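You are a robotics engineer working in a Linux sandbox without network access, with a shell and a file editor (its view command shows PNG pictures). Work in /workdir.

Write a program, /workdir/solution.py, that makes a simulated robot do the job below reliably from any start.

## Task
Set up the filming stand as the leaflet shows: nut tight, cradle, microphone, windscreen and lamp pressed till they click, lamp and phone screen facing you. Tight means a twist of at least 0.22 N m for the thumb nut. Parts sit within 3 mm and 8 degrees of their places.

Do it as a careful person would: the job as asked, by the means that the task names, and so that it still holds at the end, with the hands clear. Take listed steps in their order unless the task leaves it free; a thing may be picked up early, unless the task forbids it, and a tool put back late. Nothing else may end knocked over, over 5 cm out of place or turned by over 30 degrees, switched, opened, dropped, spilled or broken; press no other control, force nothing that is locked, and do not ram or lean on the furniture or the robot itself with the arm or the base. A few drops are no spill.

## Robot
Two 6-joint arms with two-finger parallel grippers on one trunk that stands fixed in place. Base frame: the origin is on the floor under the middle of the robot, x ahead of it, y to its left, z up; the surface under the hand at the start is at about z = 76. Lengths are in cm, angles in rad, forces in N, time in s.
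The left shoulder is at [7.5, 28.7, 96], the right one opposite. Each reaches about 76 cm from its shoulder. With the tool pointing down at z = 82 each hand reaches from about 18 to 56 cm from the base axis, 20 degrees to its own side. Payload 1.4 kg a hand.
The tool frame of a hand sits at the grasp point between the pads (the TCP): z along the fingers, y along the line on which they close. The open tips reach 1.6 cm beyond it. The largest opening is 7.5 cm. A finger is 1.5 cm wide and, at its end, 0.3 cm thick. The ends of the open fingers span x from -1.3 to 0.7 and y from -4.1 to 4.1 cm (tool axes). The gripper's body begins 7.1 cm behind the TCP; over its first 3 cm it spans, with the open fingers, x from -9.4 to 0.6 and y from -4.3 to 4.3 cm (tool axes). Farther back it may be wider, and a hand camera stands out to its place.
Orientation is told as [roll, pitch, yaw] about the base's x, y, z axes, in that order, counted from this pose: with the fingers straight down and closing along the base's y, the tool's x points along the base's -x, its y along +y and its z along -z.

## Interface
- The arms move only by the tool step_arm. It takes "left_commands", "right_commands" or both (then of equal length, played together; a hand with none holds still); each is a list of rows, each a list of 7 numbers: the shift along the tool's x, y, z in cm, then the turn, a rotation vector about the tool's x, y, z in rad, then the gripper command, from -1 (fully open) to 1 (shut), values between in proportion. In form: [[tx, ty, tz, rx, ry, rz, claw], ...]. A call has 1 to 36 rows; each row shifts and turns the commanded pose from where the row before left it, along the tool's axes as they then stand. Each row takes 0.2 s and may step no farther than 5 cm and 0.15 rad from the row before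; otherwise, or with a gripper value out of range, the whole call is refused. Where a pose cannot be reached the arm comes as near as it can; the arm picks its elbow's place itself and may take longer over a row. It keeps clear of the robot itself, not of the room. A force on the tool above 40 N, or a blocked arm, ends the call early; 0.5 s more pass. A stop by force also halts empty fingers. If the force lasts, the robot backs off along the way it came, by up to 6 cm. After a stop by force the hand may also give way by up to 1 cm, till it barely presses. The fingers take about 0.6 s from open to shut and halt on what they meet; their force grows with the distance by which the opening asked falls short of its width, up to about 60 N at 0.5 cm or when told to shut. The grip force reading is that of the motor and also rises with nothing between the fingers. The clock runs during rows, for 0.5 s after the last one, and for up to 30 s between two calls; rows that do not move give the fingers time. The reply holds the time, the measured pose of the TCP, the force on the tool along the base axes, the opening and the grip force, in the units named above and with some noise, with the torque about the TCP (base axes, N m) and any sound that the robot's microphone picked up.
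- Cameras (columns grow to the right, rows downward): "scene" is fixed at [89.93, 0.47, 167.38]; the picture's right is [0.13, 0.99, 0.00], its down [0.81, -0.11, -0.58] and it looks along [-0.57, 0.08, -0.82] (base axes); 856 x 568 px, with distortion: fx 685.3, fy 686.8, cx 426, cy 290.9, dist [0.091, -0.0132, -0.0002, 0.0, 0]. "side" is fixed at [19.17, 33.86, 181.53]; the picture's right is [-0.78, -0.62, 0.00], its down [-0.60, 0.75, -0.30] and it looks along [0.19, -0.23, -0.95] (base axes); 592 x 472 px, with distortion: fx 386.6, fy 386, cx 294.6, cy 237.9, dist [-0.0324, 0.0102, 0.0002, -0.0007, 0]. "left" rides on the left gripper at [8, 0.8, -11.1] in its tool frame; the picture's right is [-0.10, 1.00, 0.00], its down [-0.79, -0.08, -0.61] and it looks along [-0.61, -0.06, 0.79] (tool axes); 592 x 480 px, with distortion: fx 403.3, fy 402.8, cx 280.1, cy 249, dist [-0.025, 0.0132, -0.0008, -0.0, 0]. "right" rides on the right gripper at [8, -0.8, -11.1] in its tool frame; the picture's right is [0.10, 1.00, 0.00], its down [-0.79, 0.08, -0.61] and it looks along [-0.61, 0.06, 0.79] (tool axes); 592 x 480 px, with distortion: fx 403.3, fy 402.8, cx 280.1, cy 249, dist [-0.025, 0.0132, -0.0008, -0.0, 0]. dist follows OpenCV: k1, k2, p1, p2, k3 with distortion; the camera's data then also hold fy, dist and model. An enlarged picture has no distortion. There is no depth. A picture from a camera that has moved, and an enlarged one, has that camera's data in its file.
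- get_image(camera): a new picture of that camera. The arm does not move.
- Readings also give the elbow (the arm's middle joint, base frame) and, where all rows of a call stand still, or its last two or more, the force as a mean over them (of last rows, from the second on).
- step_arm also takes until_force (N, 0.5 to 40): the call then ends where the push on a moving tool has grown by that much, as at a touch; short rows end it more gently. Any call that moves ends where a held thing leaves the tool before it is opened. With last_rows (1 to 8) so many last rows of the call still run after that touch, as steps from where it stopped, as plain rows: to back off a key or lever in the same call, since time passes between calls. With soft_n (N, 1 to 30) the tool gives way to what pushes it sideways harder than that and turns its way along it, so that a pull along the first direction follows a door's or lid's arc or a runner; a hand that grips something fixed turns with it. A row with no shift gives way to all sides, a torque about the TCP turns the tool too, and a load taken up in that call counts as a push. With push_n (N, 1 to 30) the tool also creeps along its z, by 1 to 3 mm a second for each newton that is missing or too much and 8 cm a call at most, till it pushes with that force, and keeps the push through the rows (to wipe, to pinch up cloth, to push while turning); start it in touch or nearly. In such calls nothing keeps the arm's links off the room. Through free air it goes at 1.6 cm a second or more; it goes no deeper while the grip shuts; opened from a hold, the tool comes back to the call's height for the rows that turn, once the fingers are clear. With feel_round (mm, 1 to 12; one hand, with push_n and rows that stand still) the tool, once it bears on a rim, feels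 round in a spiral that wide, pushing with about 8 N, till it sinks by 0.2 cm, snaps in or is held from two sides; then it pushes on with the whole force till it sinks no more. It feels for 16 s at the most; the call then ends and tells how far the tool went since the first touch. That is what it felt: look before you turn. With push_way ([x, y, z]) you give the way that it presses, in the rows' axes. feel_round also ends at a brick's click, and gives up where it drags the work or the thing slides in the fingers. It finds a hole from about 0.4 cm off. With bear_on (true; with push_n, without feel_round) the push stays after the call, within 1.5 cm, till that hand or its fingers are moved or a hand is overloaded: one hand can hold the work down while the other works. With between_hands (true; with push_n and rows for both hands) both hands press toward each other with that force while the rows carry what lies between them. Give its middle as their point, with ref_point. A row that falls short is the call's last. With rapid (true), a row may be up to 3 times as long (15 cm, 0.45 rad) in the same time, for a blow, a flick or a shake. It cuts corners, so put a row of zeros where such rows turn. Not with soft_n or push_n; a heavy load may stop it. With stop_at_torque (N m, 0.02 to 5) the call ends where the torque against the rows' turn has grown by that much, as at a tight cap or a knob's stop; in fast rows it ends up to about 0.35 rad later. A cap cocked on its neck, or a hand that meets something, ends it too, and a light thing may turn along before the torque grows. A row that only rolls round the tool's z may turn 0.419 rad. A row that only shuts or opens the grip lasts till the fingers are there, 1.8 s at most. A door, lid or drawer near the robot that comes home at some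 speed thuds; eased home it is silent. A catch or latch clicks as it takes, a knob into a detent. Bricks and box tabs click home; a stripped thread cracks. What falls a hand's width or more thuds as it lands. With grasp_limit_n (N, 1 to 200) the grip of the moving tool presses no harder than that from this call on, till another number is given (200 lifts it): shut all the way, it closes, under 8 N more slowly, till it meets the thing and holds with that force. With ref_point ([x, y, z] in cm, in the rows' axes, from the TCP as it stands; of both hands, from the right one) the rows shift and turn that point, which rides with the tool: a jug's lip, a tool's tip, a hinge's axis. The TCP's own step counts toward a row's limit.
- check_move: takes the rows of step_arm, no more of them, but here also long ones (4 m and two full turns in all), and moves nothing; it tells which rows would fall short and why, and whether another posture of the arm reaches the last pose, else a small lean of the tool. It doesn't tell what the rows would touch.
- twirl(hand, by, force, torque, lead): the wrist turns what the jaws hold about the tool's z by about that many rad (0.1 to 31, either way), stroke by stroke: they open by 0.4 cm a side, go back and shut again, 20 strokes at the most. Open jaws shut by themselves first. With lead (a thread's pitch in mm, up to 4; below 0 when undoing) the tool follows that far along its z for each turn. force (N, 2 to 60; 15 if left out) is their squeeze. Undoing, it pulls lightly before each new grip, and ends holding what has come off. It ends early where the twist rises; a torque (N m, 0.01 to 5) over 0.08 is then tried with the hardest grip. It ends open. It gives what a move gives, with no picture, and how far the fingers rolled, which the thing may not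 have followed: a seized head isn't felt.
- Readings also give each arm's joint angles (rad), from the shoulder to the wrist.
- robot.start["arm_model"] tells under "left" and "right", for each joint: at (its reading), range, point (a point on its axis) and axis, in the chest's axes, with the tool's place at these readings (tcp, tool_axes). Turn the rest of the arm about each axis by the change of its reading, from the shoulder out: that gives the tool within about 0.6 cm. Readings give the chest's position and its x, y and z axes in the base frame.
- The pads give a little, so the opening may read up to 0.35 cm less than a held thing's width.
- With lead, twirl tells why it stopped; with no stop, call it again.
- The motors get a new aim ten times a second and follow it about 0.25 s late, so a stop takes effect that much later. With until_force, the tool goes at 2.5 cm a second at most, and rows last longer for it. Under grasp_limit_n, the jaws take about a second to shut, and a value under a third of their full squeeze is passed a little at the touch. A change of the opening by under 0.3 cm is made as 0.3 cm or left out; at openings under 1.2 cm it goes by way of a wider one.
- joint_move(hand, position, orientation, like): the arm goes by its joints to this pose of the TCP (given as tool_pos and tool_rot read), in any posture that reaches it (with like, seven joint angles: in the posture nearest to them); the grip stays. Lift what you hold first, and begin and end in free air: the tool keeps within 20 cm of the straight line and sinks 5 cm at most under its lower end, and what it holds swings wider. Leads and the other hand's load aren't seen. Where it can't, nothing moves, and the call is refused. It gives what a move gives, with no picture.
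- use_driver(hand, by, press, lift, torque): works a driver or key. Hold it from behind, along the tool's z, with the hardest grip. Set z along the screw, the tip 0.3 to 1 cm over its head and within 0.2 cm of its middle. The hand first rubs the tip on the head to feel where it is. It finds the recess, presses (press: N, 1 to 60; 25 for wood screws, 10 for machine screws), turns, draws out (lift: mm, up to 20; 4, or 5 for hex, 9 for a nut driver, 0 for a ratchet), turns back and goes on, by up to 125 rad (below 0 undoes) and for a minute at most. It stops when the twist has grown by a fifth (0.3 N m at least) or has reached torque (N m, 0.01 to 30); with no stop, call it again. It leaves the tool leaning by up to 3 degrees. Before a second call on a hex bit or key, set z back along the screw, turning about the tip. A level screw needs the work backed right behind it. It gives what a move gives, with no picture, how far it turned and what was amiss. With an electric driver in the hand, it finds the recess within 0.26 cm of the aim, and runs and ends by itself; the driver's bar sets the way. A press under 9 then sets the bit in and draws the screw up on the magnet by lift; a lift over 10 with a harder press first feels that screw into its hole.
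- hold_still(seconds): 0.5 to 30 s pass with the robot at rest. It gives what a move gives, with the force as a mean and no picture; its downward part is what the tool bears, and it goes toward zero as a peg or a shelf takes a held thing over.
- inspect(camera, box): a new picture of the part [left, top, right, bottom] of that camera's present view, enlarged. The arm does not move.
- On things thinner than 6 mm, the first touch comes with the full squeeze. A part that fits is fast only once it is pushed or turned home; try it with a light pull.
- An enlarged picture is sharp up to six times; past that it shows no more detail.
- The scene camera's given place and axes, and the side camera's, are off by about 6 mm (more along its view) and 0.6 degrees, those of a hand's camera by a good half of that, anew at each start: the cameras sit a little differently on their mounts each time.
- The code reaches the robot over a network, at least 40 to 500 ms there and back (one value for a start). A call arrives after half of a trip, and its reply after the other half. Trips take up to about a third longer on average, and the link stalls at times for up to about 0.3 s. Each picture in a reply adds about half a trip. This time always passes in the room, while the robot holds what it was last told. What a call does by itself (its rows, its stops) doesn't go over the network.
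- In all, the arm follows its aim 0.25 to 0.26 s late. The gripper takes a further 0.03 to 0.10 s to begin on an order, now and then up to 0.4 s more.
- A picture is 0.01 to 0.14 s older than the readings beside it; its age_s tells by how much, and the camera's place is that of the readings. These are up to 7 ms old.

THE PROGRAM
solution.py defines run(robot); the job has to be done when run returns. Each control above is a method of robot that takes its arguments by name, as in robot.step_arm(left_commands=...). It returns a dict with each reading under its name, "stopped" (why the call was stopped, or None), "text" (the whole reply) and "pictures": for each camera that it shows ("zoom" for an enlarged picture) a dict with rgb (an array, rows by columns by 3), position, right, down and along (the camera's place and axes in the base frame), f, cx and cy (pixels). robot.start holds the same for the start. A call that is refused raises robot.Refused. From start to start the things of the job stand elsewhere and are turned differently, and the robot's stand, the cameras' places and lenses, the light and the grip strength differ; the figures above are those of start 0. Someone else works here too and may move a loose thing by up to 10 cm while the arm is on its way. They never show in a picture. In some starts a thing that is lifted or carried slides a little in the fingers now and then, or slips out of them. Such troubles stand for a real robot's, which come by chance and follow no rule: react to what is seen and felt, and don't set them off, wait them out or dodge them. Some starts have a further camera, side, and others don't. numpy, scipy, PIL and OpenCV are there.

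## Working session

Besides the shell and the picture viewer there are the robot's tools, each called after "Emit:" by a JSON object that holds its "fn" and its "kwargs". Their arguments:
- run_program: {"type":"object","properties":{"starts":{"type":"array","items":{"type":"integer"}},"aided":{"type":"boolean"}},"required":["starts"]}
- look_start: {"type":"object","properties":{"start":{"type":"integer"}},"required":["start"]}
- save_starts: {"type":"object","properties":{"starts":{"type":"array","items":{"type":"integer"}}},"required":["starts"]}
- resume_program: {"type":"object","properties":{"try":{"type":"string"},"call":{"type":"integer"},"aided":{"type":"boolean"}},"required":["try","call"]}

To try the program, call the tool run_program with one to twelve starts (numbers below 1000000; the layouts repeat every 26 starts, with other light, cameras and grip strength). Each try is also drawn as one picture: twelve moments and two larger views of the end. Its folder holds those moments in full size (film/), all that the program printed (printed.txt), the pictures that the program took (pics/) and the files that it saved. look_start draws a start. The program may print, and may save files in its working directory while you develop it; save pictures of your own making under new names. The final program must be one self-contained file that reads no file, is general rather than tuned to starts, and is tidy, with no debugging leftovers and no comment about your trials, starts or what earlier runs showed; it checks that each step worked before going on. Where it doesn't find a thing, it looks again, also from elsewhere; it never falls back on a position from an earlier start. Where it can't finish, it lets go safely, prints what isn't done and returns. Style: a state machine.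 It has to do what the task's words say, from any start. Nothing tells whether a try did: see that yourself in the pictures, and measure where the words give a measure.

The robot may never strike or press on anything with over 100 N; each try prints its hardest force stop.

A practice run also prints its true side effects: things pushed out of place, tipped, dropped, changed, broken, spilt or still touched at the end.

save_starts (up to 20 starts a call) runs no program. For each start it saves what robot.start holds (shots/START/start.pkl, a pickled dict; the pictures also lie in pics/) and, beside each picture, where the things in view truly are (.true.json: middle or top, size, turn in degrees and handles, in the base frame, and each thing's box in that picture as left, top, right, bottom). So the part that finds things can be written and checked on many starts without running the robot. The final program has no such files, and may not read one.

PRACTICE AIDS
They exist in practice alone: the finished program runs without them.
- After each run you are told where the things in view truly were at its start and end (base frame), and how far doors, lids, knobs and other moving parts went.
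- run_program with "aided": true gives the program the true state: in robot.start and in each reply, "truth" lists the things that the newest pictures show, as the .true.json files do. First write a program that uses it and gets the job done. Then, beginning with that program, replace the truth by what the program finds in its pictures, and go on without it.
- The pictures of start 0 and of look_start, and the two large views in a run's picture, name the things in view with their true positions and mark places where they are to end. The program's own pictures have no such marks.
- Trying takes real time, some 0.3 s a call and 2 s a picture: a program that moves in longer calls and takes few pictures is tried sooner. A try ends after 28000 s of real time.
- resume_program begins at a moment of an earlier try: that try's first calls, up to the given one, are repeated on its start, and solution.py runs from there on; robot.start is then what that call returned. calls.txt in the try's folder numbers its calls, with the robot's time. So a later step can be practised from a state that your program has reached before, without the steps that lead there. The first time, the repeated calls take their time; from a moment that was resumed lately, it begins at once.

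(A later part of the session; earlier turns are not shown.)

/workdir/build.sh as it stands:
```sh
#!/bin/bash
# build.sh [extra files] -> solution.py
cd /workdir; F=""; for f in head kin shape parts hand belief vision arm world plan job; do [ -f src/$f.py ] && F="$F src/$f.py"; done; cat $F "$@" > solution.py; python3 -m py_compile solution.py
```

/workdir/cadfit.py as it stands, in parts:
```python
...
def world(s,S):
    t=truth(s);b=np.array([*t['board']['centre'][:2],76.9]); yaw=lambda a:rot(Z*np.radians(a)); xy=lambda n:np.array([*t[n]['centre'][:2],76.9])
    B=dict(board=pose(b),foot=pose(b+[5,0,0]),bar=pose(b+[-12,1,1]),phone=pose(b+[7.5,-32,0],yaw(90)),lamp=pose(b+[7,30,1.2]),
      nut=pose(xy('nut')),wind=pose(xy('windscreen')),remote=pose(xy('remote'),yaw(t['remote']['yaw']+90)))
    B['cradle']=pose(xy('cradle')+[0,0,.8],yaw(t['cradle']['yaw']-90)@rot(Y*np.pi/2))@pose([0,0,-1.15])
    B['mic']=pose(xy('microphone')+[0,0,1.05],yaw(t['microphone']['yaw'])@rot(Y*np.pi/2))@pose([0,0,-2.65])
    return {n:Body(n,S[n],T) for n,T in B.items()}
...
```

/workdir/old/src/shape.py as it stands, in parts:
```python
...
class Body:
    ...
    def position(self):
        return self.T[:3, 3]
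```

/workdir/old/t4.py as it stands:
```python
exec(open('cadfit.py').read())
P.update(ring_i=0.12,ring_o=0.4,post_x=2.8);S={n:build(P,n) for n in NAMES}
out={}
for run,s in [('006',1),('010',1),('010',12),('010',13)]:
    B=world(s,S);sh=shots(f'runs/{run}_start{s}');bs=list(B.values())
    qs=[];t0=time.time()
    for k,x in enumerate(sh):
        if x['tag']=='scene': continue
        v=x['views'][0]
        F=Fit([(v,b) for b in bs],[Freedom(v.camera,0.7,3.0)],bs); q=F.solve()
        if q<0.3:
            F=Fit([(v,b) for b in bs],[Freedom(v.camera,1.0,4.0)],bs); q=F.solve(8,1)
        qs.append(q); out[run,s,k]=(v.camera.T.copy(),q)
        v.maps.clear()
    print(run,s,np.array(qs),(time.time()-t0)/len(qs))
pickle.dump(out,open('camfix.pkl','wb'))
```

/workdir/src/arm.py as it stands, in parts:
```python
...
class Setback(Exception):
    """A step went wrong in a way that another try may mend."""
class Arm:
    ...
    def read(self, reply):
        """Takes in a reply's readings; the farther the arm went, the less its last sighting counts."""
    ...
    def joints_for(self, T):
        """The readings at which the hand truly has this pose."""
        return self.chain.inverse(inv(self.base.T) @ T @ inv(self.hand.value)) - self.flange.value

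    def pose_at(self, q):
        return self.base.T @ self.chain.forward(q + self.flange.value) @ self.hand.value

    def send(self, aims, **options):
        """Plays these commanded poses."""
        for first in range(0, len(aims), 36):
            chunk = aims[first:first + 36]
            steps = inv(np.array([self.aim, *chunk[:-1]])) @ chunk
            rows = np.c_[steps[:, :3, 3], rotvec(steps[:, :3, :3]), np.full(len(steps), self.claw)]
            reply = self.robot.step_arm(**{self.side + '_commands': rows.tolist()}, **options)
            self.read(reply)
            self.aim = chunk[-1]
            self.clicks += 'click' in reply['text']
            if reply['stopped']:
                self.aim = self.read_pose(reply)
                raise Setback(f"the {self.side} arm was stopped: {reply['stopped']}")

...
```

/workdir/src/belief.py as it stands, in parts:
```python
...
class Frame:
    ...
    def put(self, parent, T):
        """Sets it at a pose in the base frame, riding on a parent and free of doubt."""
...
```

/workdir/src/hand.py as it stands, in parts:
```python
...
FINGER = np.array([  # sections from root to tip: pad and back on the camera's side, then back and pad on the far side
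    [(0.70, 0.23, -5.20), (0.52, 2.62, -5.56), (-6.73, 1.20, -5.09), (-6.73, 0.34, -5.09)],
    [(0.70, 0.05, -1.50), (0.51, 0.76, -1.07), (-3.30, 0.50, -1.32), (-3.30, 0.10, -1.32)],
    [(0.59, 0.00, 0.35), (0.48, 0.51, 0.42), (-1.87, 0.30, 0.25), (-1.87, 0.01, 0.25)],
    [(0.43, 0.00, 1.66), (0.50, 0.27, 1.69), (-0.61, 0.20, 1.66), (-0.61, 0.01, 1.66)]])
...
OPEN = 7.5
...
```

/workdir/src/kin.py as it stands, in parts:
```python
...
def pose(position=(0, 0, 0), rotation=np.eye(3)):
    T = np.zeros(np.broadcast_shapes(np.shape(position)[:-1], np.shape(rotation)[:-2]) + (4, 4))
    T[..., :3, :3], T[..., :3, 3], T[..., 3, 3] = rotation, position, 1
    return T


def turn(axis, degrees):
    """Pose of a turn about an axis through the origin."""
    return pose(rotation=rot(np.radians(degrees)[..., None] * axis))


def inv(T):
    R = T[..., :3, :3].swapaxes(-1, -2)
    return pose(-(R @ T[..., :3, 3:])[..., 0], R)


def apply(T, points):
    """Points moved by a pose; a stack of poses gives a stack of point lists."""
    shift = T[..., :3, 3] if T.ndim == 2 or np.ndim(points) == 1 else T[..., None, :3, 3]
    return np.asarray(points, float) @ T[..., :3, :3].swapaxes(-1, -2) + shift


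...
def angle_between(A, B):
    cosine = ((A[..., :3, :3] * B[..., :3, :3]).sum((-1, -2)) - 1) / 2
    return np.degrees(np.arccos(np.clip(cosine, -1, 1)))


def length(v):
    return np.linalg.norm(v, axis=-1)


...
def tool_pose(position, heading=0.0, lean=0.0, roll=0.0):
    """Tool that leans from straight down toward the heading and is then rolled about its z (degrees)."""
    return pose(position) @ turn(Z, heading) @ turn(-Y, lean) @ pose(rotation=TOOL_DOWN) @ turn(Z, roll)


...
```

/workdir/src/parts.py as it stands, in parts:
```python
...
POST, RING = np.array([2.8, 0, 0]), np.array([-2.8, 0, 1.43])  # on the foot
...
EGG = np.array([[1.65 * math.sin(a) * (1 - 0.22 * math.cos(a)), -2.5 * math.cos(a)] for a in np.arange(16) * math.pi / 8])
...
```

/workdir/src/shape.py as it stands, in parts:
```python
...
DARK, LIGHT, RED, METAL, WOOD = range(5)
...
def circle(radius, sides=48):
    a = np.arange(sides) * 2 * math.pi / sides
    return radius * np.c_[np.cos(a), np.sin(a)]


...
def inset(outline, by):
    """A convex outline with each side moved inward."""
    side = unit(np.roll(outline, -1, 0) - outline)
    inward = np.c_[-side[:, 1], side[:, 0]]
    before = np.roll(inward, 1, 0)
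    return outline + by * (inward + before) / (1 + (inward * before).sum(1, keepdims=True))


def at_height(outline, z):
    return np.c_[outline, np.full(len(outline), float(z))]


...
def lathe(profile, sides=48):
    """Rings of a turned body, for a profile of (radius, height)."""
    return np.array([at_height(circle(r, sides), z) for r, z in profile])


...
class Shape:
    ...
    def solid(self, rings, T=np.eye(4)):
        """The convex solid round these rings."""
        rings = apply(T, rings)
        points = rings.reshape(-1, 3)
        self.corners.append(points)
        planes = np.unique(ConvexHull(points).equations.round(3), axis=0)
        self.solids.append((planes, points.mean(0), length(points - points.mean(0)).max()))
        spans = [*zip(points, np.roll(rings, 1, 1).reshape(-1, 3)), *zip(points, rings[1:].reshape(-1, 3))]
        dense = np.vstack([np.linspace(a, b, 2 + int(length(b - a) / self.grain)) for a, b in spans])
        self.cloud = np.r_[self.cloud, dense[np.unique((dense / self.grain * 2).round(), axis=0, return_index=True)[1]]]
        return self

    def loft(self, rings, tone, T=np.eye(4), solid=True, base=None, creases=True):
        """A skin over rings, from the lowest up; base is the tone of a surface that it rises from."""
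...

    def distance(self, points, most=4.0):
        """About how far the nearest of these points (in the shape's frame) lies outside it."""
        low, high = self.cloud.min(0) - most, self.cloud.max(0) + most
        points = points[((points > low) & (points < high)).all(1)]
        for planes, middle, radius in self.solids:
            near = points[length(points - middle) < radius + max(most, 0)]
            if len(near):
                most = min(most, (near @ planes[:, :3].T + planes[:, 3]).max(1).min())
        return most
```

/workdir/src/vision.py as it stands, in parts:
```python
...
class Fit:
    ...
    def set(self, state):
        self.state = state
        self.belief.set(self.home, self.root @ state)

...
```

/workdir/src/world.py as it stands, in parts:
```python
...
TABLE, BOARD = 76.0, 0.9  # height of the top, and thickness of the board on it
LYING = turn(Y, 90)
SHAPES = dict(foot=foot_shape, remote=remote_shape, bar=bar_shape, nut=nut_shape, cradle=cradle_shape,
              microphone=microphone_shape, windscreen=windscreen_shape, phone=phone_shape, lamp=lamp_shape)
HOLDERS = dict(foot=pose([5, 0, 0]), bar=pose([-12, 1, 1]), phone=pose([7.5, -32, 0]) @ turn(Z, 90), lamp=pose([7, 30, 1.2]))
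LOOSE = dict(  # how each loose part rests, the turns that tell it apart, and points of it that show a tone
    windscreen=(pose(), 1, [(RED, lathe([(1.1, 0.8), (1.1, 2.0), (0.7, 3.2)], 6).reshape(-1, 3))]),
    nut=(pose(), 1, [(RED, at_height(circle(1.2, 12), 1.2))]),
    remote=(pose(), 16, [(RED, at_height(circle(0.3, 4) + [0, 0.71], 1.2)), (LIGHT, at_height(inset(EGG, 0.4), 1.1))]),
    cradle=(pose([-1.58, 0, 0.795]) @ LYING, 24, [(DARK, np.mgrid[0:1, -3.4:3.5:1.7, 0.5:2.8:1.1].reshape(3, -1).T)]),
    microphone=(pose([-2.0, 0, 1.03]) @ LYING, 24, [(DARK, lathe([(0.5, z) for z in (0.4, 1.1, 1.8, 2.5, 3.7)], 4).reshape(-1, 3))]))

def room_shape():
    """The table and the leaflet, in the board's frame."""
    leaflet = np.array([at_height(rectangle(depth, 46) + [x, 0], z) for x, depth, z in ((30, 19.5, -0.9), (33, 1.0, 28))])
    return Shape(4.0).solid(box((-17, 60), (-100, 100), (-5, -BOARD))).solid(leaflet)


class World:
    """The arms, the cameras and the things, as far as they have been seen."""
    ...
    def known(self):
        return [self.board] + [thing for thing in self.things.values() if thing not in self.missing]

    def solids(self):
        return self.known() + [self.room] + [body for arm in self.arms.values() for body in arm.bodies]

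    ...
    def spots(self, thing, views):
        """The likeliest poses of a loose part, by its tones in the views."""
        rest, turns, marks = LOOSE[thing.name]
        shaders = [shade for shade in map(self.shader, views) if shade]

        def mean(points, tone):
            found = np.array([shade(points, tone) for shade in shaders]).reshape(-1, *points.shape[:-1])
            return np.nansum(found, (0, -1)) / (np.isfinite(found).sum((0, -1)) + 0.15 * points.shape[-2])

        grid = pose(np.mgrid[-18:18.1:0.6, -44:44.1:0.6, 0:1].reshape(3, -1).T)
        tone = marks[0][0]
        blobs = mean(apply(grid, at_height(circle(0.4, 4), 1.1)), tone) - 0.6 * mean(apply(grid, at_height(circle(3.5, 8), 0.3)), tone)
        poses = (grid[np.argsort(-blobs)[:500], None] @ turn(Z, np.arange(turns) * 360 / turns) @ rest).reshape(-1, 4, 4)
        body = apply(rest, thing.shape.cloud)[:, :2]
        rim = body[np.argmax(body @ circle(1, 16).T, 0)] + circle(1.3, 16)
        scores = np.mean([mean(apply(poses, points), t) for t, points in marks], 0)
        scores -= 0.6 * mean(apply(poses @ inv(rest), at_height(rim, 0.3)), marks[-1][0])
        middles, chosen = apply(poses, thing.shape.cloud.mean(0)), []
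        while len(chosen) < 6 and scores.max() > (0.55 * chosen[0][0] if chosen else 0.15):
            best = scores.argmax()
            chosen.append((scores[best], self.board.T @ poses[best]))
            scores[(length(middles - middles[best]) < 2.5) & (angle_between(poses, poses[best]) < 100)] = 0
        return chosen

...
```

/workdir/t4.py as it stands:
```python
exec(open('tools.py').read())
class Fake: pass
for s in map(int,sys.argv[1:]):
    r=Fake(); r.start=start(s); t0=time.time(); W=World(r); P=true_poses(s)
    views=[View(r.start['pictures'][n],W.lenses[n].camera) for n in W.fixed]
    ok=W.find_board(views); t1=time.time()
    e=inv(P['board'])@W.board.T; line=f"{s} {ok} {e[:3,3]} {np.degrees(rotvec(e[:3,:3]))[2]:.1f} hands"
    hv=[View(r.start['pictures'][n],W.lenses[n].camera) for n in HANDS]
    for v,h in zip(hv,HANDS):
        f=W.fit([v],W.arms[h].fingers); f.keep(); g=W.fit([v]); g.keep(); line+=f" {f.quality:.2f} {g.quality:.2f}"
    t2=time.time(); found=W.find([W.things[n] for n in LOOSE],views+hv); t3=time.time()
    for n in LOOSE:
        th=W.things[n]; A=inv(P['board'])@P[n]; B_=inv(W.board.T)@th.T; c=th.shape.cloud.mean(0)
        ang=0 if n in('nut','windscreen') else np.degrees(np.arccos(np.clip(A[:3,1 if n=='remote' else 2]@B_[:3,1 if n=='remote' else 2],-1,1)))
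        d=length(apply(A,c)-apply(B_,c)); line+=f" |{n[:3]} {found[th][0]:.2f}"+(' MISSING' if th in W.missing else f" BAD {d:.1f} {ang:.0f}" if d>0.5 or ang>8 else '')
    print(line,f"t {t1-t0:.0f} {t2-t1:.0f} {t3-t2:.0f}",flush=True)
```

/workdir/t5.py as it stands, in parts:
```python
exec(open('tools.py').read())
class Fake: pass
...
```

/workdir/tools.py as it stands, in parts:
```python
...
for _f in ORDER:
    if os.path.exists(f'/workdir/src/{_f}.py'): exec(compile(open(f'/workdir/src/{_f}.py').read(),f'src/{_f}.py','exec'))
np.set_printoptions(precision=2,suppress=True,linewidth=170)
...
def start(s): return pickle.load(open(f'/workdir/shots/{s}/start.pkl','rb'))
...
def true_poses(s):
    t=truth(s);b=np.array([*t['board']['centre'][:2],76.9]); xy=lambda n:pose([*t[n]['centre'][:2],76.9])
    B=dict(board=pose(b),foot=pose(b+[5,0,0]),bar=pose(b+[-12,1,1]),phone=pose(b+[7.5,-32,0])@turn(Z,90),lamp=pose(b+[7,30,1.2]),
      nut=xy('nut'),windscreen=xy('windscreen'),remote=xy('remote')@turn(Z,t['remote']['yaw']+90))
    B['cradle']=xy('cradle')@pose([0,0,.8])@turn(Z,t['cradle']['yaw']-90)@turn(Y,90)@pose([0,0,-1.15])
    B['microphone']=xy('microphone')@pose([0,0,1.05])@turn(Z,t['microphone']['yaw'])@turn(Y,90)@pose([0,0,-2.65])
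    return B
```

```bash
cd /workdir; python3 - <<'E'
s=open('src/world.py').read()
s=s.replace("(np.isfinite(found).sum((0, -1)) + 0.15 * points.shape[-2])","(np.isfinite(found).sum((0, -1)) + 0.4 * points.shape[-2])")
s=s.replace("""        tone = marks[0][0]
""","""        taken = np.vstack([apply(inv(self.board.T) @ other.T, other.shape.cloud) for other in self.known()])
        taken = cKDTree(taken[(taken[:, 2] > 0.3) & (taken[:, 2] < 3.5), :2])
        grid, tone = grid[taken.query(grid[:, :2, 3])[0] > 1.6], marks[0][0]
""")
s=s.replace("""        middles, chosen = apply(""","""        scores *= taken.query(apply(poses, marks[-1][1])[..., :2])[0].min(1) > 0.3
        middles, chosen = apply(""")
open('src/world.py','w').write(s)
E
export OMP_NUM_THREADS=1 OPENBLAS_NUM_THREADS=1; (python3 t4.py $(seq 0 12) > v/o1.txt 2>&1 &  python3 t4.py $(seq 13 25) > v/o2.txt 2>&1; wait); cat v/o1.txt v/o2.txt | sed 's/True.*|rem/rem/'
```

```text
0 rem 0.60 BAD 0.1 9 |cra 0.73 |mic 0.39 BAD 0.8 22 t 3 1 3
1 rem 0.63 |cra 0.71 |mic 0.67 t 3 1 4
2 rem 0.77 |cra 0.72 BAD 1.1 180 |mic 0.57 t 3 1 3
3 rem 0.70 |cra 0.67 |mic 0.62 t 3 1 3
4 rem 0.74 |cra 0.66 |mic 0.42 BAD 0.3 15 t 3 1 4
5 rem 0.25 MISSING |cra 0.71 |mic 0.60 t 3 1 4
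6 rem 0.76 |cra 0.76 |mic 0.62 t 3 1 4
7 rem 0.71 |cra 0.64 BAD 1.1 180 |mic 0.30 BAD 3.3 147 t 3 1 4
8 rem 0.71 |cra 0.51 BAD 0.2 179 |mic 0.46 t 2 1 3
9 rem 0.62 |cra 0.57 |mic 0.35 BAD 0.4 172 t 3 1 4
10 rem 0.56 |cra 0.54 |mic 0.58 t 3 1 4
11 rem 0.72 |cra 0.53 |mic 0.36 BAD 0.8 20 t 3 1 4
12 rem 0.62 |cra 0.69 |mic 0.60 t 3 1 5
13 rem 0.69 |cra 0.72 |mic 0.65 t 3 1 4
14 rem 0.77 |cra 0.69 |mic 0.42 BAD 0.7 79 t 3 1 3
15 rem 0.69 |cra 0.58 |mic 0.61 t 3 1 3
16 rem 0.70 |cra 0.45 |mic 0.66 BAD 0.1 21 t 3 1 4
17 rem 0.54 |cra 0.60 |mic 0.55 t 3 1 3
18 rem 0.61 |cra 0.70 |mic 0.69 t 3 1 4
19 rem 0.71 |cra 0.61 BAD 1.1 180 |mic 0.44 BAD 1.0 13 t 3 1 3
20 rem 0.81 |cra 0.65 BAD 1.1 180 |mic 0.66 t 3 1 3
21 rem 0.72 |cra 0.70 BAD 1.2 180 |mic 0.31 BAD 1.0 16 t 3 1 3
22 rem 0.49 BAD 0.2 20 |cra 0.74 |mic 0.60 t 3 1 3
23 rem 0.69 |cra 0.47 BAD 1.5 179 |mic 0.49 t 3 1 4
24 rem 0.73 |cra 0.52 |mic 0.63 t 3 1 3
25 rem 0.58 BAD 0.3 13 |cra 0.57 |mic 0.67 t 3 1 4
```

```bash
cd /workdir; python3 - <<'E'
s=open('src/shape.py').read()
a=s.index("    def distance(self")
s=s[:a]+'''    def distance(self, points, most):
        """For each list of points (in the shape's frame), about how far the nearest lies outside it."""
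        gaps = np.full(len(points), float(most))
        owner, k = np.nonzero((np.abs(points - self.middle) < self.half + most).all(-1))
        points = points[owner, k]
        for planes, middle, radius in self.solids if len(owner) else ():
            near = np.flatnonzero(((points - middle) ** 2).sum(1) < (radius + most) ** 2)
            np.minimum.at(gaps, owner[near], (points[near] @ planes[:, :3].T + planes[:, 3]).max(1))
        return gaps

    def gap(self, other, poses, most):
        """How far another shape keeps from this one at each of these poses (in this one's frame)."""
        gaps = np.full(len(poses), float(most))
        spans = np.abs(poses[:, :3, :3]) @ other.half
        near = (np.abs(apply(poses, other.middle) - self.middle) < self.half + spans + most).all(1)
        if near.any():
            gaps[near] = np.minimum(self.distance(apply(poses[near], other.cloud), most),
                                    other.distance(apply(inv(poses[near]), self.cloud), most))
        return gaps
'''
s=s.replace("""return_index=True)[1]]]
        return self""","""return_index=True)[1]]]
        self.half = np.ptp(self.cloud, axis=0) / 2
        self.middle = self.cloud.min(0) + self.half
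        return self""")
open('src/shape.py','w').write(s)
E
cat > src/grasp.py <<'E'


# ---------------------------------------------------------------- the leaflet's steps, and how each part can be held

Grasp = namedtuple('Grasp', 'T width cost')  # the tool's pose in the part's frame
Step = namedtuple('Step', 'part on seat turns entry squeeze fasten')
LYING = turn(Y, 90)
RESTS = dict(remote=pose(), nut=pose(), windscreen=pose(),
             cradle=pose([-1.58, 0, 0.795]) @ LYING, microphone=pose([-2.0, 0, 1.03]) @ LYING)
STEPS = [  # seat in the frame of the part that bears it; turns that look alike; height at which it first meets; grip in N
    Step('remote', 'foot', pose(RING), 1, 0.4, 20, None),
    Step('bar', 'foot', pose(POST + 6.07 * Z), 1, 5.33, 60, None),
    Step('nut', 'foot', pose(POST + 9.0 * Z), 24, 2.4, 20, 'tighten'),
    Step('cradle', 'bar', pose([0, -13.47, 1]), 2, 0.91, 35, 'clamp'),
    Step('microphone', 'bar', pose([0, 10.5, 1]), 24, 0.9, 45, 'press'),
    Step('windscreen', 'microphone', pose(3.6 * Z), 24, 2.65, 12, 'press'),
    Step('phone', 'cradle', pose(0.35 * Z), 2, 2.8, 40, None),
    Step('lamp', 'foot', pose(POST + 9.0 * Z), 1, 2.4, 50, 'press')]
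LEANS = (-30, -15, 0, 12, 24, 34, 44)


def pinch(point, heading, lean, roll=0.0, deep=1.0):
    """The tool's pose with a point between its pads, this deep from their tips."""
    return tool_pose(point, heading, lean, roll) @ pose([0.1 + 0.3 * max(deep - 0.6, 0), 0, deep - 1.66])


def low_pinch(point, heading, lean, deep=0.6):
    """A pinch above a point, with the fingertips down at its height."""
    T = pinch(point, heading, lean, deep=deep)
    return pose(Z * (point[2] - apply(T, FINGER[..., [0, 2]].reshape(-1, 2) @ [X, Z])[:, 2].min())) @ T


def lean_cost(lean):
    return (max(lean - 20, 0) / 35) ** 2 + (min(lean, 0) / 35) ** 2


def remote_grasps():
    for heading, lean in itertools.product(range(0, 360, 15), LEANS):
        ahead, across = turn(Z, heading)[:2, :2].T
        a, b = (EGG[np.argsort(s * EGG @ across)[-2:]].mean(0) for s in (1, -1))
        slant = abs((a - b) @ ahead / ((a - b) @ across))
        yield Grasp(low_pinch([*(a + b) / 2, 0.55], heading, lean, 0.4), np.ptp(EGG @ across),
                    lean_cost(lean) + 4 * slant + 0.4 * abs(across[1]))


def round_grasps(width, floor):
    for heading, lean in itertools.product(range(0, 360, 15), LEANS):
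        yield Grasp(low_pinch([0, 0, floor], heading, lean, 0.7), width, lean_cost(lean))


def bar_grasps():
    for y, heading, lean in itertools.product((-5, -2.5, 0, 2.5), (90, -90), LEANS):
        yield Grasp(pinch([0, y, 0.5], heading, lean), 3.0, lean_cost(lean) + 0.1 * abs(y + 1))
    for y, heading, roll in itertools.product((-9, -6, -3.5, 3.5, 6), (-40, -20, 0, 20, 40), (90, -90)):
        yield Grasp(pinch([0, y, 0.5], heading, 90, roll, 1.2), 1.0, 0.5 + 0.1 * abs(y + 1))


def cradle_grasps():
    for y, heading, lean in itertools.product((-3.4, -3.1, -1.9, 1.9, 3.1, 3.4), (90, -90), LEANS):
        yield Grasp(inv(RESTS['cradle']) @ low_pinch([0, y, 0.25], heading, lean), 3.16, lean_cost(lean) + 0.1 * abs(y))


def clamp_grasps():
    """Grips on the cradle and the bar under it together."""
    for heading, roll in itertools.product(range(0, 360, 15), (90, -90)):
        yield Grasp(pinch([0, 0, 1.25], heading, 90, roll, 1.3), 4.6, 2 * abs(math.sin(math.radians(heading))))


def microphone_grasps():
    for x, heading, lean in itertools.product((-0.4, 0.6), (0, 180), (-40, *LEANS)):
        yield Grasp(inv(RESTS['microphone']) @ low_pinch([x, 0, 0.22], heading, lean, 0.8), 2.06, 0.5 * lean_cost(lean))


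def phone_grasps():
    points = [(y, z) for y in (-1.6, 1.6) for z in (3.0, 7.3, 10.3)] + [(0, 12.4)]
    for (y, z), heading, lean in itertools.product(points, (90, -90), range(-150, 181, 22)):
        yield Grasp(pinch([0, y, z], heading, lean, deep=1.5), 0.8, 0.1 * math.hypot(y, z - 7.3))
    for z, heading, lean in itertools.product((7.3, 10.0, 12.5), (0, 180), range(-30, 91, 20)):
        yield Grasp(pinch([0, 0, z], heading, lean), 7.2, 2.0 + 0.1 * abs(z - 7.3))


def lamp_grasps():
    for hour in (0, 1, 2, 3, 4, 5, 7, 8, 9, 10, 11):
        dial, cost = pose(11.35 * Z) @ turn(X, 30 * hour), 1.2 * abs(math.sin(hour * math.pi / 6))
        for heading, lean in itertools.product((90, -90), (-40, -20, 0, 20, 40, 60)):
            yield Grasp(dial @ pinch([0, 0, 6.8], heading, lean, deep=1.2), 2.02, cost + 0.3)
        for heading, roll in itertools.product((-30, -15, 0, 15, 30), (90, -90)):
            yield Grasp(dial @ pinch([0, 0, 6.8], heading, 90, roll, 1.2), 2.39, cost)


GRASPS = dict(remote=remote_grasps, bar=bar_grasps, nut=lambda: round_grasps(3.46, 0.3), cradle=cradle_grasps,
              microphone=microphone_grasps, windscreen=lambda: round_grasps(3.4, 0.6), phone=phone_grasps, lamp=lamp_grasps)
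E
cat > src/plan.py <<'E'


# ---------------------------------------------------------------- planning

Hold = namedtuple('Hold', 'arm grasp')
Move = namedtuple('Move', 'hold goal onward')  # who holds the part, where it is to go, and how it goes on from there
STAND_OFF, LIFT, PLAY = 4.5, 3.5, 1.4  # before a grasp; after it; how much wider than the part the fingers open
NEVER = 1000.0


def backed(T, by=STAND_OFF):
    return T @ pose(-np.multiply.outer(by, Z))


def raised(T, by):
    return pose(np.multiply.outer(by, Z)) @ T


def clearance(bodies, obstacles, most):
    """The least gap, beyond their margins, between moving bodies and obstacles (each a shape, poses and a margin)."""
    gaps = np.full(len(bodies[0][1]), float(most))
    for other, place, spare in obstacles:
        back = inv(place)
        for shape, poses, margin in bodies:
            gaps = np.minimum(gaps, other.gap(shape, back @ poses, most + margin + spare) - margin - spare)
    return gaps


def tight_cost(gap, least=0.08, ample=0.6):
    return NEVER if gap < least else 2 * max(1 - gap / ample, 0) ** 2


def reach_cost(arm, poses):
    """How hard it is for the arm to take up all of these poses (stacked on the first axis)."""
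    q = arm.joints_for(poses)
    margin = arm.chain.margin(q).min(0)
    return np.where((margin > 0.07) & (np.ptp(q, axis=0).max(-1) < 0.9), 0.25 / np.maximum(margin, 0.07), NEVER)


class Planner:
    """Chooses holds that work both where a part is and where it has to go, passing it on if there is none."""

    def __init__(self, world):
        self.world, self.grasps = world, {}

    def obstacles(self, without=()):
        return [(thing.shape, thing.T, 0.0) for thing in self.world.known() + [self.world.room] if thing not in without]

    def hand_at(self, arm, T, width):
        return arm.placed(arm.joints_for(T), width)

    def usable(self, thing, grasps):
        """Those grasps with which the hand itself keeps off the part on its way in."""
        palm, finger = self.world.arms['left'].hand, self.world.arms['left'].fingers
        kept = []
        for g in grasps:
            poses = backed(g.T, np.array([0, 2.0]))
            bodies = [(f.shape, poses @ pose(Y * s * (g.width / 2 + 0.5)), 0.0) for f, s in zip(finger, (1, -1))]
            if clearance(bodies + [(palm.shape, poses, 0.5)], [(thing.shape, np.eye(4), 0.0)], 0.5).min() > 0.2:
                kept.append(g)
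        return kept

    def contact_cost(self, hold, thing, T, rise, play=PLAY):
        """How tight it is to hold a part at a pose, to raise it from there, and to come and go with open fingers."""
        tool, width = T @ hold.grasp.T, hold.grasp.width
        poses = np.concatenate([backed(tool, np.array([0, 2, STAND_OFF])), raised(tool, np.array([rise / 2, rise]))])
        widths = np.minimum(width + play * np.array([1, 1, 1, 0, 0]), OPEN)
        bodies, obstacles = self.hand_at(hold.arm, poses, widths), self.obstacles([thing])
        gaps = clearance(bodies[1:3], obstacles, 0.6).min(), clearance(bodies[:1] + bodies[3:], obstacles, 1.0).min()
        return 0.3 * tight_cost(gaps[0]) + tight_cost(gaps[1], ample=1.0) + NEVER * (gaps[0] < 0.08)

    def contact_reach(self, holds, poses, rise):
        """The reach cost of each hold (rows) for each pose of the part (columns)."""
        costs = np.zeros((len(holds), len(poses)), np.float32)
        for k, (arm, grasp) in enumerate(holds):
            tool = poses @ grasp.T
            costs[k] = reach_cost(arm, np.array([tool, backed(tool), raised(tool, rise)]))
        return costs

    def seat_cost(self, step, hold, seats):
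        """What speaks against a hold for the work that follows at the seat."""
        if step.fasten != 'press':
            return 0.0
        links = hold.arm.chain.links(hold.arm.joints_for(seats @ hold.grasp.T))
        return 0.12 * length((apply(links[:, 3], hold.arm.chain.points[3]) - seats[:, :3, 3])[:, :2])

    def stations(self, thing):
        """Poses at which a part can change hands: free places on the board, or else in the air before the robot."""
        world = self.world
        if thing.name not in RESTS:
            turns = Rotation.random(500, random_state=0).as_matrix()
            middles = np.random.default_rng(0).uniform([28, -10, 98], [42, 10, 112], (500, 3))
            return pose(middles, turns) @ pose(-thing.shape.middle)
        spots = world.board.T @ pose(np.mgrid[-11:9.1:4, -34:34.1:4, 0:1].reshape(3, -1).T)
        taken = np.vstack([apply(other.T, other.shape.cloud) for other in world.known() if other is not thing])
        free = cKDTree(taken[taken[:, 2] > world.board.position[2] + 0.5, :2]).query(spots[:, :2, 3])[0]
        free *= np.abs(apply(inv(world.things['foot'].T), spots[:, :3, 3])[:, 1]) > 10
        spots = spots[np.argsort(-free)[:min(24, (free > length(thing.shape.half[:2]) + 1.5).sum())]]
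        turns = np.arange(0, 360, 30 if thing.name in ('remote', 'cradle', 'microphone') else 360)
        return (spots[:, None] @ turn(Z, turns) @ RESTS[thing.name]).reshape(-1, 4, 4)

    def handover_cost(self, thing, giver, taker, T):
        """How tight it is for one hand to take a part from the other at a pose."""
        gaps = []
        for moving, still in ((giver, taker), (taker, giver)):
            bodies = self.hand_at(moving.arm, backed(T @ moving.grasp.T, np.array([0, 2, STAND_OFF])), min(moving.grasp.width + PLAY, OPEN))
            others = [(shape, poses[0], margin + 0.6) for shape, poses, margin in self.hand_at(still.arm, (T @ still.grasp.T)[None], still.grasp.width)]
            gaps.append(clearance(bodies, others, 2.0).min())
            if gaps[-1] < 0.3:
                return NEVER
            gaps.append(clearance(bodies + [(thing.shape, np.array([T] * 3), 0.0)], self.obstacles([thing]), 4.0).min() - 2)
        return tight_cost(min(gaps), 0.3, 2.0)

    def route(self, step, seats, shun=()):
        """The cheapest chain of holds from where the part is to one of its seats, as a Move."""
        world = self.world
        thing = world.things[step.part]
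        if thing.name not in self.grasps:
            self.grasps[thing.name] = self.usable(thing, GRASPS[thing.name]())
        holds = [Hold(arm, grasp) for arm in world.arms.values() for grasp in self.grasps[thing.name]]
        holder = world.holder(thing)
        if holder:
            holds.append(Hold(holder, Grasp(inv(thing.value), holder.width, 0.0)))
            first = np.r_[np.full(len(holds) - 1, NEVER), 0]
        else:
            first = self.contact_reach(holds, thing.T[None], LIFT)[:, 0]
            first += [3.0 * sum(h.arm is arm and angle_between(h.grasp.T, T) < 20 for arm, T in shun) for h in holds]
        rise = step.entry + 2.0
        last = self.contact_reach(holds, seats, rise)
        for k in np.flatnonzero(last.min(1) < NEVER):
            last[k] += self.seat_cost(step, holds[k], seats)
        own, checked = np.array([hold.grasp.cost for hold in holds]), {}

        def check(table, index, cost):
            """Adds a costly test's result to a table's entry once; tells whether it had been added already."""
            if (id(table), index) in checked:
                return True
            checked[id(table), index] = cost()
            table[index] += checked[id(table), index]
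            return False

        stations = through = passing = None
        while True:
            end = own + last.min(1)
            values, choices = [end], []
            for _ in range(0 if passing is None else 2):
                onward = passing + values[-1]
                choices.append(np.where(end <= own + onward.min(1), -1, onward.argmin(1)))
                values.append(np.minimum(end, own + onward.min(1)))
            chain = [int(np.argmin(first + values[-1]))]
            total = (first + values[-1])[chain[0]]
            if passing is None and total > 12:
                stations = self.stations(thing)
                through = self.contact_reach(holds, stations, LIFT if thing.name in RESTS else 0.0)
                passing = 5 + np.array([(through + row).min(1, initial=NEVER) for row in through])
                if thing.name not in RESTS:
                    passing += self.crowding(holds)
                continue
            if total >= NEVER:
                raise Setback(f'no hold takes the {thing.name} to its place')
            for choice in choices[::-1]:
                if choice[chain[-1]] < 0:
                    break
                chain.append(int(choice[chain[-1]]))
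            a, z = chain[0], (chain[-1], int(last[chain[-1]].argmin()))

            def passage(i, j):
                """What it costs beyond the table's figure to pass the part from one hold to the next."""
                costs, best = through[i] + through[j], (NEVER, None)
                for m in np.argsort(costs)[:8]:
                    if costs[m] < best[0] - 0.5:
                        if thing.name in RESTS:
                            for k in (i, j):
                                check(through, (k, m), lambda: self.contact_cost(holds[k], thing, stations[m], LIFT))
                            cost = through[i, m] + through[j, m]
                        else:
                            cost = costs[m] + self.handover_cost(thing, holds[i], holds[j], stations[m])
                        best = min(best, (cost, m), key=lambda option: option[0])
                checked[i, j] = best[1]
                return max(5 + best[0] - passing[i, j], 0)

            if (check(first, a, lambda: 0 if holder else self.contact_cost(holds[a], thing, thing.T, LIFT))
                    and check(last, z, lambda: self.contact_cost(holds[z[0]], thing, seats[z[1]], rise, 0.8))
                    and all(check(passing, pair, lambda: passage(*pair)) for pair in zip(chain, chain[1:]))):
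                move = Move(holds[z[0]], seats[z[1]], None)
                for i, j in list(zip(chain, chain[1:]))[::-1]:
                    move = Move(holds[i], stations[checked[i, j]], move)
                return move

    def crowding(self, holds):
        """For each pair of holds on a part in the air: no way if it is the same hand or the hands are in each other's room."""
        tools = np.array([hold.grasp.T for hold in holds])
        balls = np.array([[0, 0, 0.8, 1.4], [-1.5, 0, -2.5, 2.8], [-4, 0, -8, 6.2], [8, 0, -12, 2.2], [-4.4, 0, -17, 5]])
        middles, sides = apply(tools, balls[:, :3]), np.array([hold.arm.sign for hold in holds])
        gaps = np.min([length(middles[:, None, a] - middles[None, :, b]) - balls[a, 3] - balls[b, 3]
                       for a in range(len(balls)) for b in range(len(balls))], 0)
        return np.where((gaps > 1.2) & (sides[:, None] != sides), 2 / np.maximum(gaps, 1.2), NEVER)

    def way(self, arm, goal):
        """Joint angles to pass through on a free way to a goal, with what the hand holds."""
        held = [thing for thing in self.world.known() if thing.parent is arm.hand]
        obstacles = self.obstacles(held)
        for other in self.world.arms.values():
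            if other is not arm:
                obstacles += [(shape, poses[0], margin + 0.5) for shape, poses, margin in other.placed(other.q[None], other.width)]

        def gaps(q):
            bodies = arm.placed(q, arm.width)
            load = [(thing.shape, bodies[0][1] @ thing.value, 0.0) for thing in held]
            return np.minimum(clearance(bodies + load, obstacles, 2.2), clearance(load, bodies[3:5], 2.2) if load else 2.2)

        ends = np.array([arm.q, goal])
        allowed = gaps(ends) - 0.25

        def free(a, b):
            q = np.linspace(a, b, 3 + int(arm.sweep(b - a) / 2.5))
            needed = np.minimum((allowed + 0.15 * arm.sweep(q[:, None] - ends)).min(1), 2.0)
            return all((gaps(q[k::3]) >= needed[k::3]).all() for k in (1, 0, 2))

        if free(*ends):
            return [goal]
        rng, trees = np.random.default_rng(0), ([[ends[0]]], [[ends[1]]])
        for k in range(400):
            grown, other = trees[k % 2], trees[1 - k % 2]
            branch = grown[rng.integers(len(grown))]
            shift = rng.normal([-4, 0, 8], [6, 6, 5]) * rng.uniform(0.4, 1.3)
            via = arm.joints_for(pose(shift) @ arm.pose_at(branch[-1] + rng.uniform(0, 0.4) * (ends[1 - k % 2] - branch[-1])))
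            via = via + rng.normal(0, 0.002 * min(k, 150), 6)
            if arm.chain.margin(via) < 0.08 or not free(branch[-1], via):
                continue
            grown.append(branch + [via])
            for rest in sorted(other, key=lambda b: arm.sweep(b[-1] - via))[:2]:
                if free(via, rest[-1]):
                    path = (grown[-1] + rest[::-1])[::1 if k % 2 == 0 else -1]
                    for i in range(len(path) - 2, 0, -1):
                        if free(path[i - 1], path[i + 1]):
                            del path[i]
                    return path[1:]
        raise Setback(f'the {arm.side} arm has no free way')
E
python3 - <<'E'
s=open('/workdir/src/arm.py').read()
s=s.replace('''    def send(self, aims''','''    def placed(self, q, width):
        """Palm, fingers and links for a stack of readings: each a shape, its poses and the margin that it needs."""
        hand, links = self.pose_at(q), self.base.T @ self.chain.links(q + self.flange.value)
        fingers = [(f.shape, hand @ pose(np.multiply.outer(s * width / 2, Y)), 0.0) for f, s in zip(self.fingers, (1, -1))]
        return [(self.hand.shape, hand, 0.5), *fingers, *[(link.shape, links[:, k + 1], 0.8) for k, link in enumerate(self.links)]]

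    @staticmethod
    def sweep(change):
        """About how far the hand's parts move for a change of the joints."""
        return length(change * [50, 50, 45, 25, 22, 13])

    def send(self, aims''')
open('/workdir/src/arm.py','w').write(s)
s=open('/workdir/src/world.py').read()
s=s.replace("LYING = turn(Y, 90)\n","")
a=s.index("LOOSE = dict("); b=s.index("def room_shape")
s=s[:a]+'''LOOSE = dict(  # the turns that tell a resting part's poses apart, and points of it that show a tone
    windscreen=(1, [(RED, lathe([(1.1, 0.8), (1.1, 2.0), (0.7, 3.2)], 6).reshape(-1, 3))]),
    nut=(1, [(RED, at_height(circle(1.2, 12), 1.2))]),
    remote=(16, [(RED, at_height(circle(0.3, 4) + [0, 0.71], 1.2)), (LIGHT, at_height(inset(EGG, 0.4), 1.1))]),
    cradle=(24, [(DARK, np.mgrid[0:1, -3.4:3.5:1.7, 0.5:2.8:1.1].reshape(3, -1).T)]),
    microphone=(24, [(DARK, lathe([(0.5, z) for z in (0.4, 1.1, 1.8, 2.5, 3.7)], 4).reshape(-1, 3))]))


'''+s[b:]
s=s.replace("rest, turns, marks = LOOSE[thing.name]","rest, (turns, marks) = RESTS[thing.name], LOOSE[thing.name]")
s=s.replace('''    def solids(self):''','''    def holder(self, thing):
        return next((arm for arm in self.arms.values() if thing.parent is arm.hand), None)

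    def solids(self):''')
open('/workdir/src/world.py','w').write(s)
for f in ('build.sh','tools.py'):
    s=open('/workdir/'+f).read().replace('hand belief','hand grasp belief'); open('/workdir/'+f,'w').write(s)
E
cat > t6.py <<'E'
exec(open('tools.py').read())
class Fake: pass
def hl(T):
    z=T[:3,2]; return f"h{np.degrees(np.arctan2(z[1],z[0])):.0f} l{np.degrees(np.arccos(-z[2])):.0f}"
parts=sys.argv[1].split(',')
for s in map(int,sys.argv[2:]):
    r=Fake(); r.start=start(s); W=World(r); P=true_poses(s); PL=Planner(W); W.missing=set()
    W.board.put(None,P['board'])
    for n,t in W.things.items(): t.put(W.board,P[n])
    line=f"{s} {P['board'][:2,3].round()}"
    for st in STEPS:
        th=W.things[st.part]; seats=W.things[st.on].T@st.seat@turn(Z,np.arange(st.turns)*360/st.turns)
        if st.part=='phone': seats=seats[:1]
        if st.part in parts or parts==['all']:
            t0=time.time()
            try:
                m=PL.route(st,seats); line+=f" |{st.part[:3]} "; T=th.T
                while m:
                    line+=f"{m.hold.arm.side[0].upper()}{m.hold.grasp.width:.0f}({hl(T@m.hold.grasp.T)}>{hl(m.goal@m.hold.grasp.T)})" if parts!=['all'] else m.hold.arm.side[0].upper(); T=m.goal; m=m.onward
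            except Setback as e: line+=f" |{st.part[:3]} FAIL"
            line+=f" {time.time()-t0:.0f}s"
        th.put(W.things[st.on],seats[0] if st.part!='nut' else raised(seats[0],-1.93))
    print(line,flush=True)
E
export OMP_NUM_THREADS=1 OPENBLAS_NUM_THREADS=1; timeout 280 python3 t6.py all 0 1 10
```

```text
0 [42. 10.] |rem R 0s |bar L 0s |nut R 0s |cra FAIL 0s |mic L 0s |win L 0s |pho R 0s |lam FAIL 1s
1 [42.  5.] |rem R 0s |bar L 0s |nut R 0s |cra FAIL 0s |mic LR 1s |win L 0s |pho R 0s |lam FAIL 1s
10 [52.  0.] |rem R 0s |bar FAIL 1s |nut R 0s |cra FAIL 1s |mic L 0s |win L 0s |pho RLR 1s |lam L 0s
```

```bash
cd /workdir; cat > t7.py <<'E'
exec(open('tools.py').read())
class Fake: pass
def hl(T):
    z=T[:3,2]; return f"h{np.degrees(np.arctan2(z[1],z[0])):.0f} l{np.degrees(np.arccos(-z[2])):.0f}"
def why(PL,h,th,T,rise,play):
    tool=T@h.grasp.T; poses=np.concatenate([backed(tool,np.array([0,2,STAND_OFF])),raised(tool,np.array([rise/2,rise]))])
    bs=PL.hand_at(h.arm,poses,np.minimum(h.grasp.width+play*np.array([1,1,1,0,0]),OPEN))
    o=[(clearance([b],[(t.shape,t.T,0)],1).min().round(2),n,t.name) for b,n in zip(bs,'palm f f upper fore wrist'.split()) for t in PL.world.known()+[PL.world.room] if t is not th]
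    g=min(o); return f"{g[0]} {g[1]}-{g[2]}"
part=sys.argv[1]
for s in map(int,sys.argv[2:]):
    r=Fake(); r.start=start(s); W=World(r); P=true_poses(s); PL=Planner(W); W.missing=set()
    W.board.put(None,P['board'])
    for n,t in W.things.items(): t.put(W.board,P[n])
    for st in STEPS:
        th=W.things[st.part]; seats=W.things[st.on].T@st.seat@turn(Z,np.arange(st.turns)*360/st.turns)
        if st.part==part:
            al=list(GRASPS[part]()); gs=PL.usable(th,al); holds=[Hold(a,g) for a in W.arms.values() for g in gs]
            f=PL.contact_reach(holds,th.T[None],LIFT)[:,0]; l=PL.contact_reach(holds,seats,st.entry+2)
            print(s,len(al),len(gs),'first',(f<NEVER).sum(),'last',(l.min(1)<NEVER).sum(),'both',((f<NEVER)&(l.min(1)<NEVER)).sum())
            for k in np.argsort(f/100+l.min(1))[:14]:
                h=holds[k]; S=seats[l[k].argmin()]
                print(h.arm.side,h.grasp.T[:3,3],hl(th.T@h.grasp.T),hl(S@h.grasp.T),round(f[k],1),round(l[k].min(),1),'|',why(PL,h,th,th.T,LIFT,PLAY),'|',why(PL,h,th,S,st.entry+2,0.8))
        th.put(W.things[st.on],seats[0] if st.part!='nut' else raised(seats[0],-1.93))
E
export OMP_NUM_THREADS=1 OPENBLAS_NUM_THREADS=1; python3 t7.py cradle 0;  python3 t7.py lamp 0; python3 t7.py bar 10
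```

```text
0 84 70 first 43 last 8 both 0
left [-1.14 -3.    1.58] h0 l0 h0 l90 1000.0 1.0 | -0.84 f-bar | -1.38 wrist-board
left [-1.14 -3.3   1.58] h0 l0 h0 l90 1000.0 1.0 | -0.89 f-bar | -1.38 wrist-board
left [-1.14 -1.8   1.58] h0 l0 h0 l90 1000.0 1.1 | -0.76 f-bar | -1.37 wrist-board
left [-1.21 -3.08  1.58] h-10 l12 h-12 l90 1000.0 2.1 | -0.73 f-bar | -1.6 wrist-board
left [-1.21 -2.78  1.58] h-10 l12 h-12 l90 1000.0 2.3 | -0.6 f-bar | -1.6 wrist-board
left [-1.14  3.2   1.58] h0 l0 h0 l90 1000.0 3.4 | -0.42 f-bar | -1.41 wrist-board
left [-1.21 -1.58  1.58] h-10 l12 h-12 l90 1000.0 3.5 | -0.52 f-bar | -1.6 wrist-board
left [-1.21 -3.42  1.58] h170 l12 h12 l90 1000.0 3.5 | -0.48 f-bar | -1.6 wrist-board
right [-1.14  3.78  1.58] h-10 l34 h-34 l90 0.3 1000.0 | 0.26 f-board | -0.88 wrist-board
right [-1.14  2.58  1.58] h-10 l34 h-34 l90 0.3 1000.0 | 0.26 f-board | -0.85 wrist-board
right [-1.14  4.08  1.58] h-10 l34 h-34 l90 0.3 1000.0 | 0.26 f-board | -0.87 wrist-board
right [-1.2   3.92  1.58] h-10 l24 h-24 l90 0.3 1000.0 | 0.26 f-board | -0.41 f-bar
right [-1.14 -1.22  1.58] h-10 l34 h-34 l90 0.3 1000.0 | -0.6 f-bar | -0.4 f-bar
right [-1.2   3.62  1.58] h-10 l24 h-24 l90 0.3 1000.0 | 0.26 f-board | -0.41 f-bar
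0 242 170 first 1 last 18 both 0
right [-0.26 -0.47 18.15] h30 l90 h30 l90 1000.0 0.5 | 1.0 f-bar | 1.0 f-bar
right [-0.37 -0.39 18.15] h15 l90 h15 l90 1000.0 0.5 | 1.0 f-bar | 1.0 f-bar
left [-0.37  0.39 18.15] h-15 l90 h-15 l90 1000.0 0.5 | 1.0 f-bar | 1.0 f-bar
left [-0.26  0.47 18.15] h-30 l90 h-30 l90 1000.0 0.6 | 1.0 f-bar | 1.0 f-bar
left [-0.37 -0.39 18.15] h15 l90 h15 l90 1000.0 0.8 | 1.0 f-bar | 1.0 f-bar
right [-0.   -3.93 17.13] h90 l70 h90 l70 1000.0 0.9 | 1.0 f-bar | -0.67 palm-phone
right [-0.   -6.43 14.74] h90 l60 h90 l60 1000.0 0.9 | 1.0 f-bar | 1.0 f-bar
right [-0.   -7.33 11.24] h90 l70 h90 l70 1000.0 1.1 | -1.14 palm-windscreen | -0.78 palm-phone
right [-0.37  3.06  5.27] h13 l97 h13 l97 1000.0 1.4 | 1.0 f-bar | 1.0 f-bar
left [-0.    6.15  8.42] h-90 l60 h-90 l60 1000.0 1.5 | 1.0 f-bar | 0.49 f-windscreen
right [ 0.   -7.33 11.43] h90 l50 h90 l50 1000.0 1.5 | 0.84 palm-windscreen | 1.0 f-bar
right [-0.26  2.99 17.48] h27 l76 h27 l76 1000.0 1.5 | 1.0 f-bar | 1.0 f-bar
right [-0.26 -3.81  5.7 ] h27 l76 h27 l76 1000.0 1.9 | 0.31 palm-board | 1.0 f-bar
right [-0.37  3.06 17.43] h13 l83 h13 l83 1000.0 2.2 | 1.0 f-bar | 1.0 f-bar
10 106 99 first 42 last 40 both 0
right [-0.46  5.72  0.5 ] h0 l90 h0 l90 1000.0 0.6 | -0.77 f-board | -0.06 palm-foot
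left [-0.46 -5.72  0.5 ] h0 l90 h0 l90 1000.0 0.6 | -0.77 f-board | -3.19 wrist-board
left [-0.46 -8.72  0.5 ] h0 l90 h0 l90 1000.0 0.6 | -0.77 f-board | -2.83 wrist-room
right [-0.46  3.22  0.5 ] h0 l90 h0 l90 1000.0 0.7 | -0.77 f-board | -0.06 palm-foot
left [-0.46 -3.22  0.5 ] h0 l90 h0 l90 1000.0 0.7 | -0.78 f-board | -2.92 wrist-board
left [-0.34 -8.58  0.5 ] h-20 l90 h-20 l90 1000.0 0.9 | -0.77 f-room | -2.83 wrist-room
left [-0.46 -9.28  0.5 ] h0 l90 h0 l90 1000.0 0.9 | -0.77 f-board | -2.83 wrist-room
right [-0.53 -9.11  0.5 ] h-20 l90 h-20 l90 1000.0 1.0 | -1.57 palm-room | -1.23 palm-remote
right [-0.34  5.58  0.5 ] h20 l90 h20 l90 1000.0 1.2 | -0.77 f-room | -0.29 palm-remote
left [-0.34 -5.58  0.5 ] h-20 l90 h-20 l90 1000.0 1.2 | -0.77 f-room | -2.83 wrist-room
left [-0.53  6.11  0.5 ] h20 l90 h20 l90 1000.0 1.3 | -1.57 palm-room | -2.83 wrist-room
right [-0.53 -6.11  0.5 ] h-20 l90 h-20 l90 1000.0 1.3 | -1.57 palm-room | -1.23 palm-remote
right [-0.46  6.28  0.5 ] h0 l90 h0 l90 1000.0 1.3 | -0.76 f-board | -0.4 palm-remote
left [-0.46 -6.28  0.5 ] h0 l90 h0 l90 1000.0 1.3 | -0.77 f-board | -2.83 wrist-room
```

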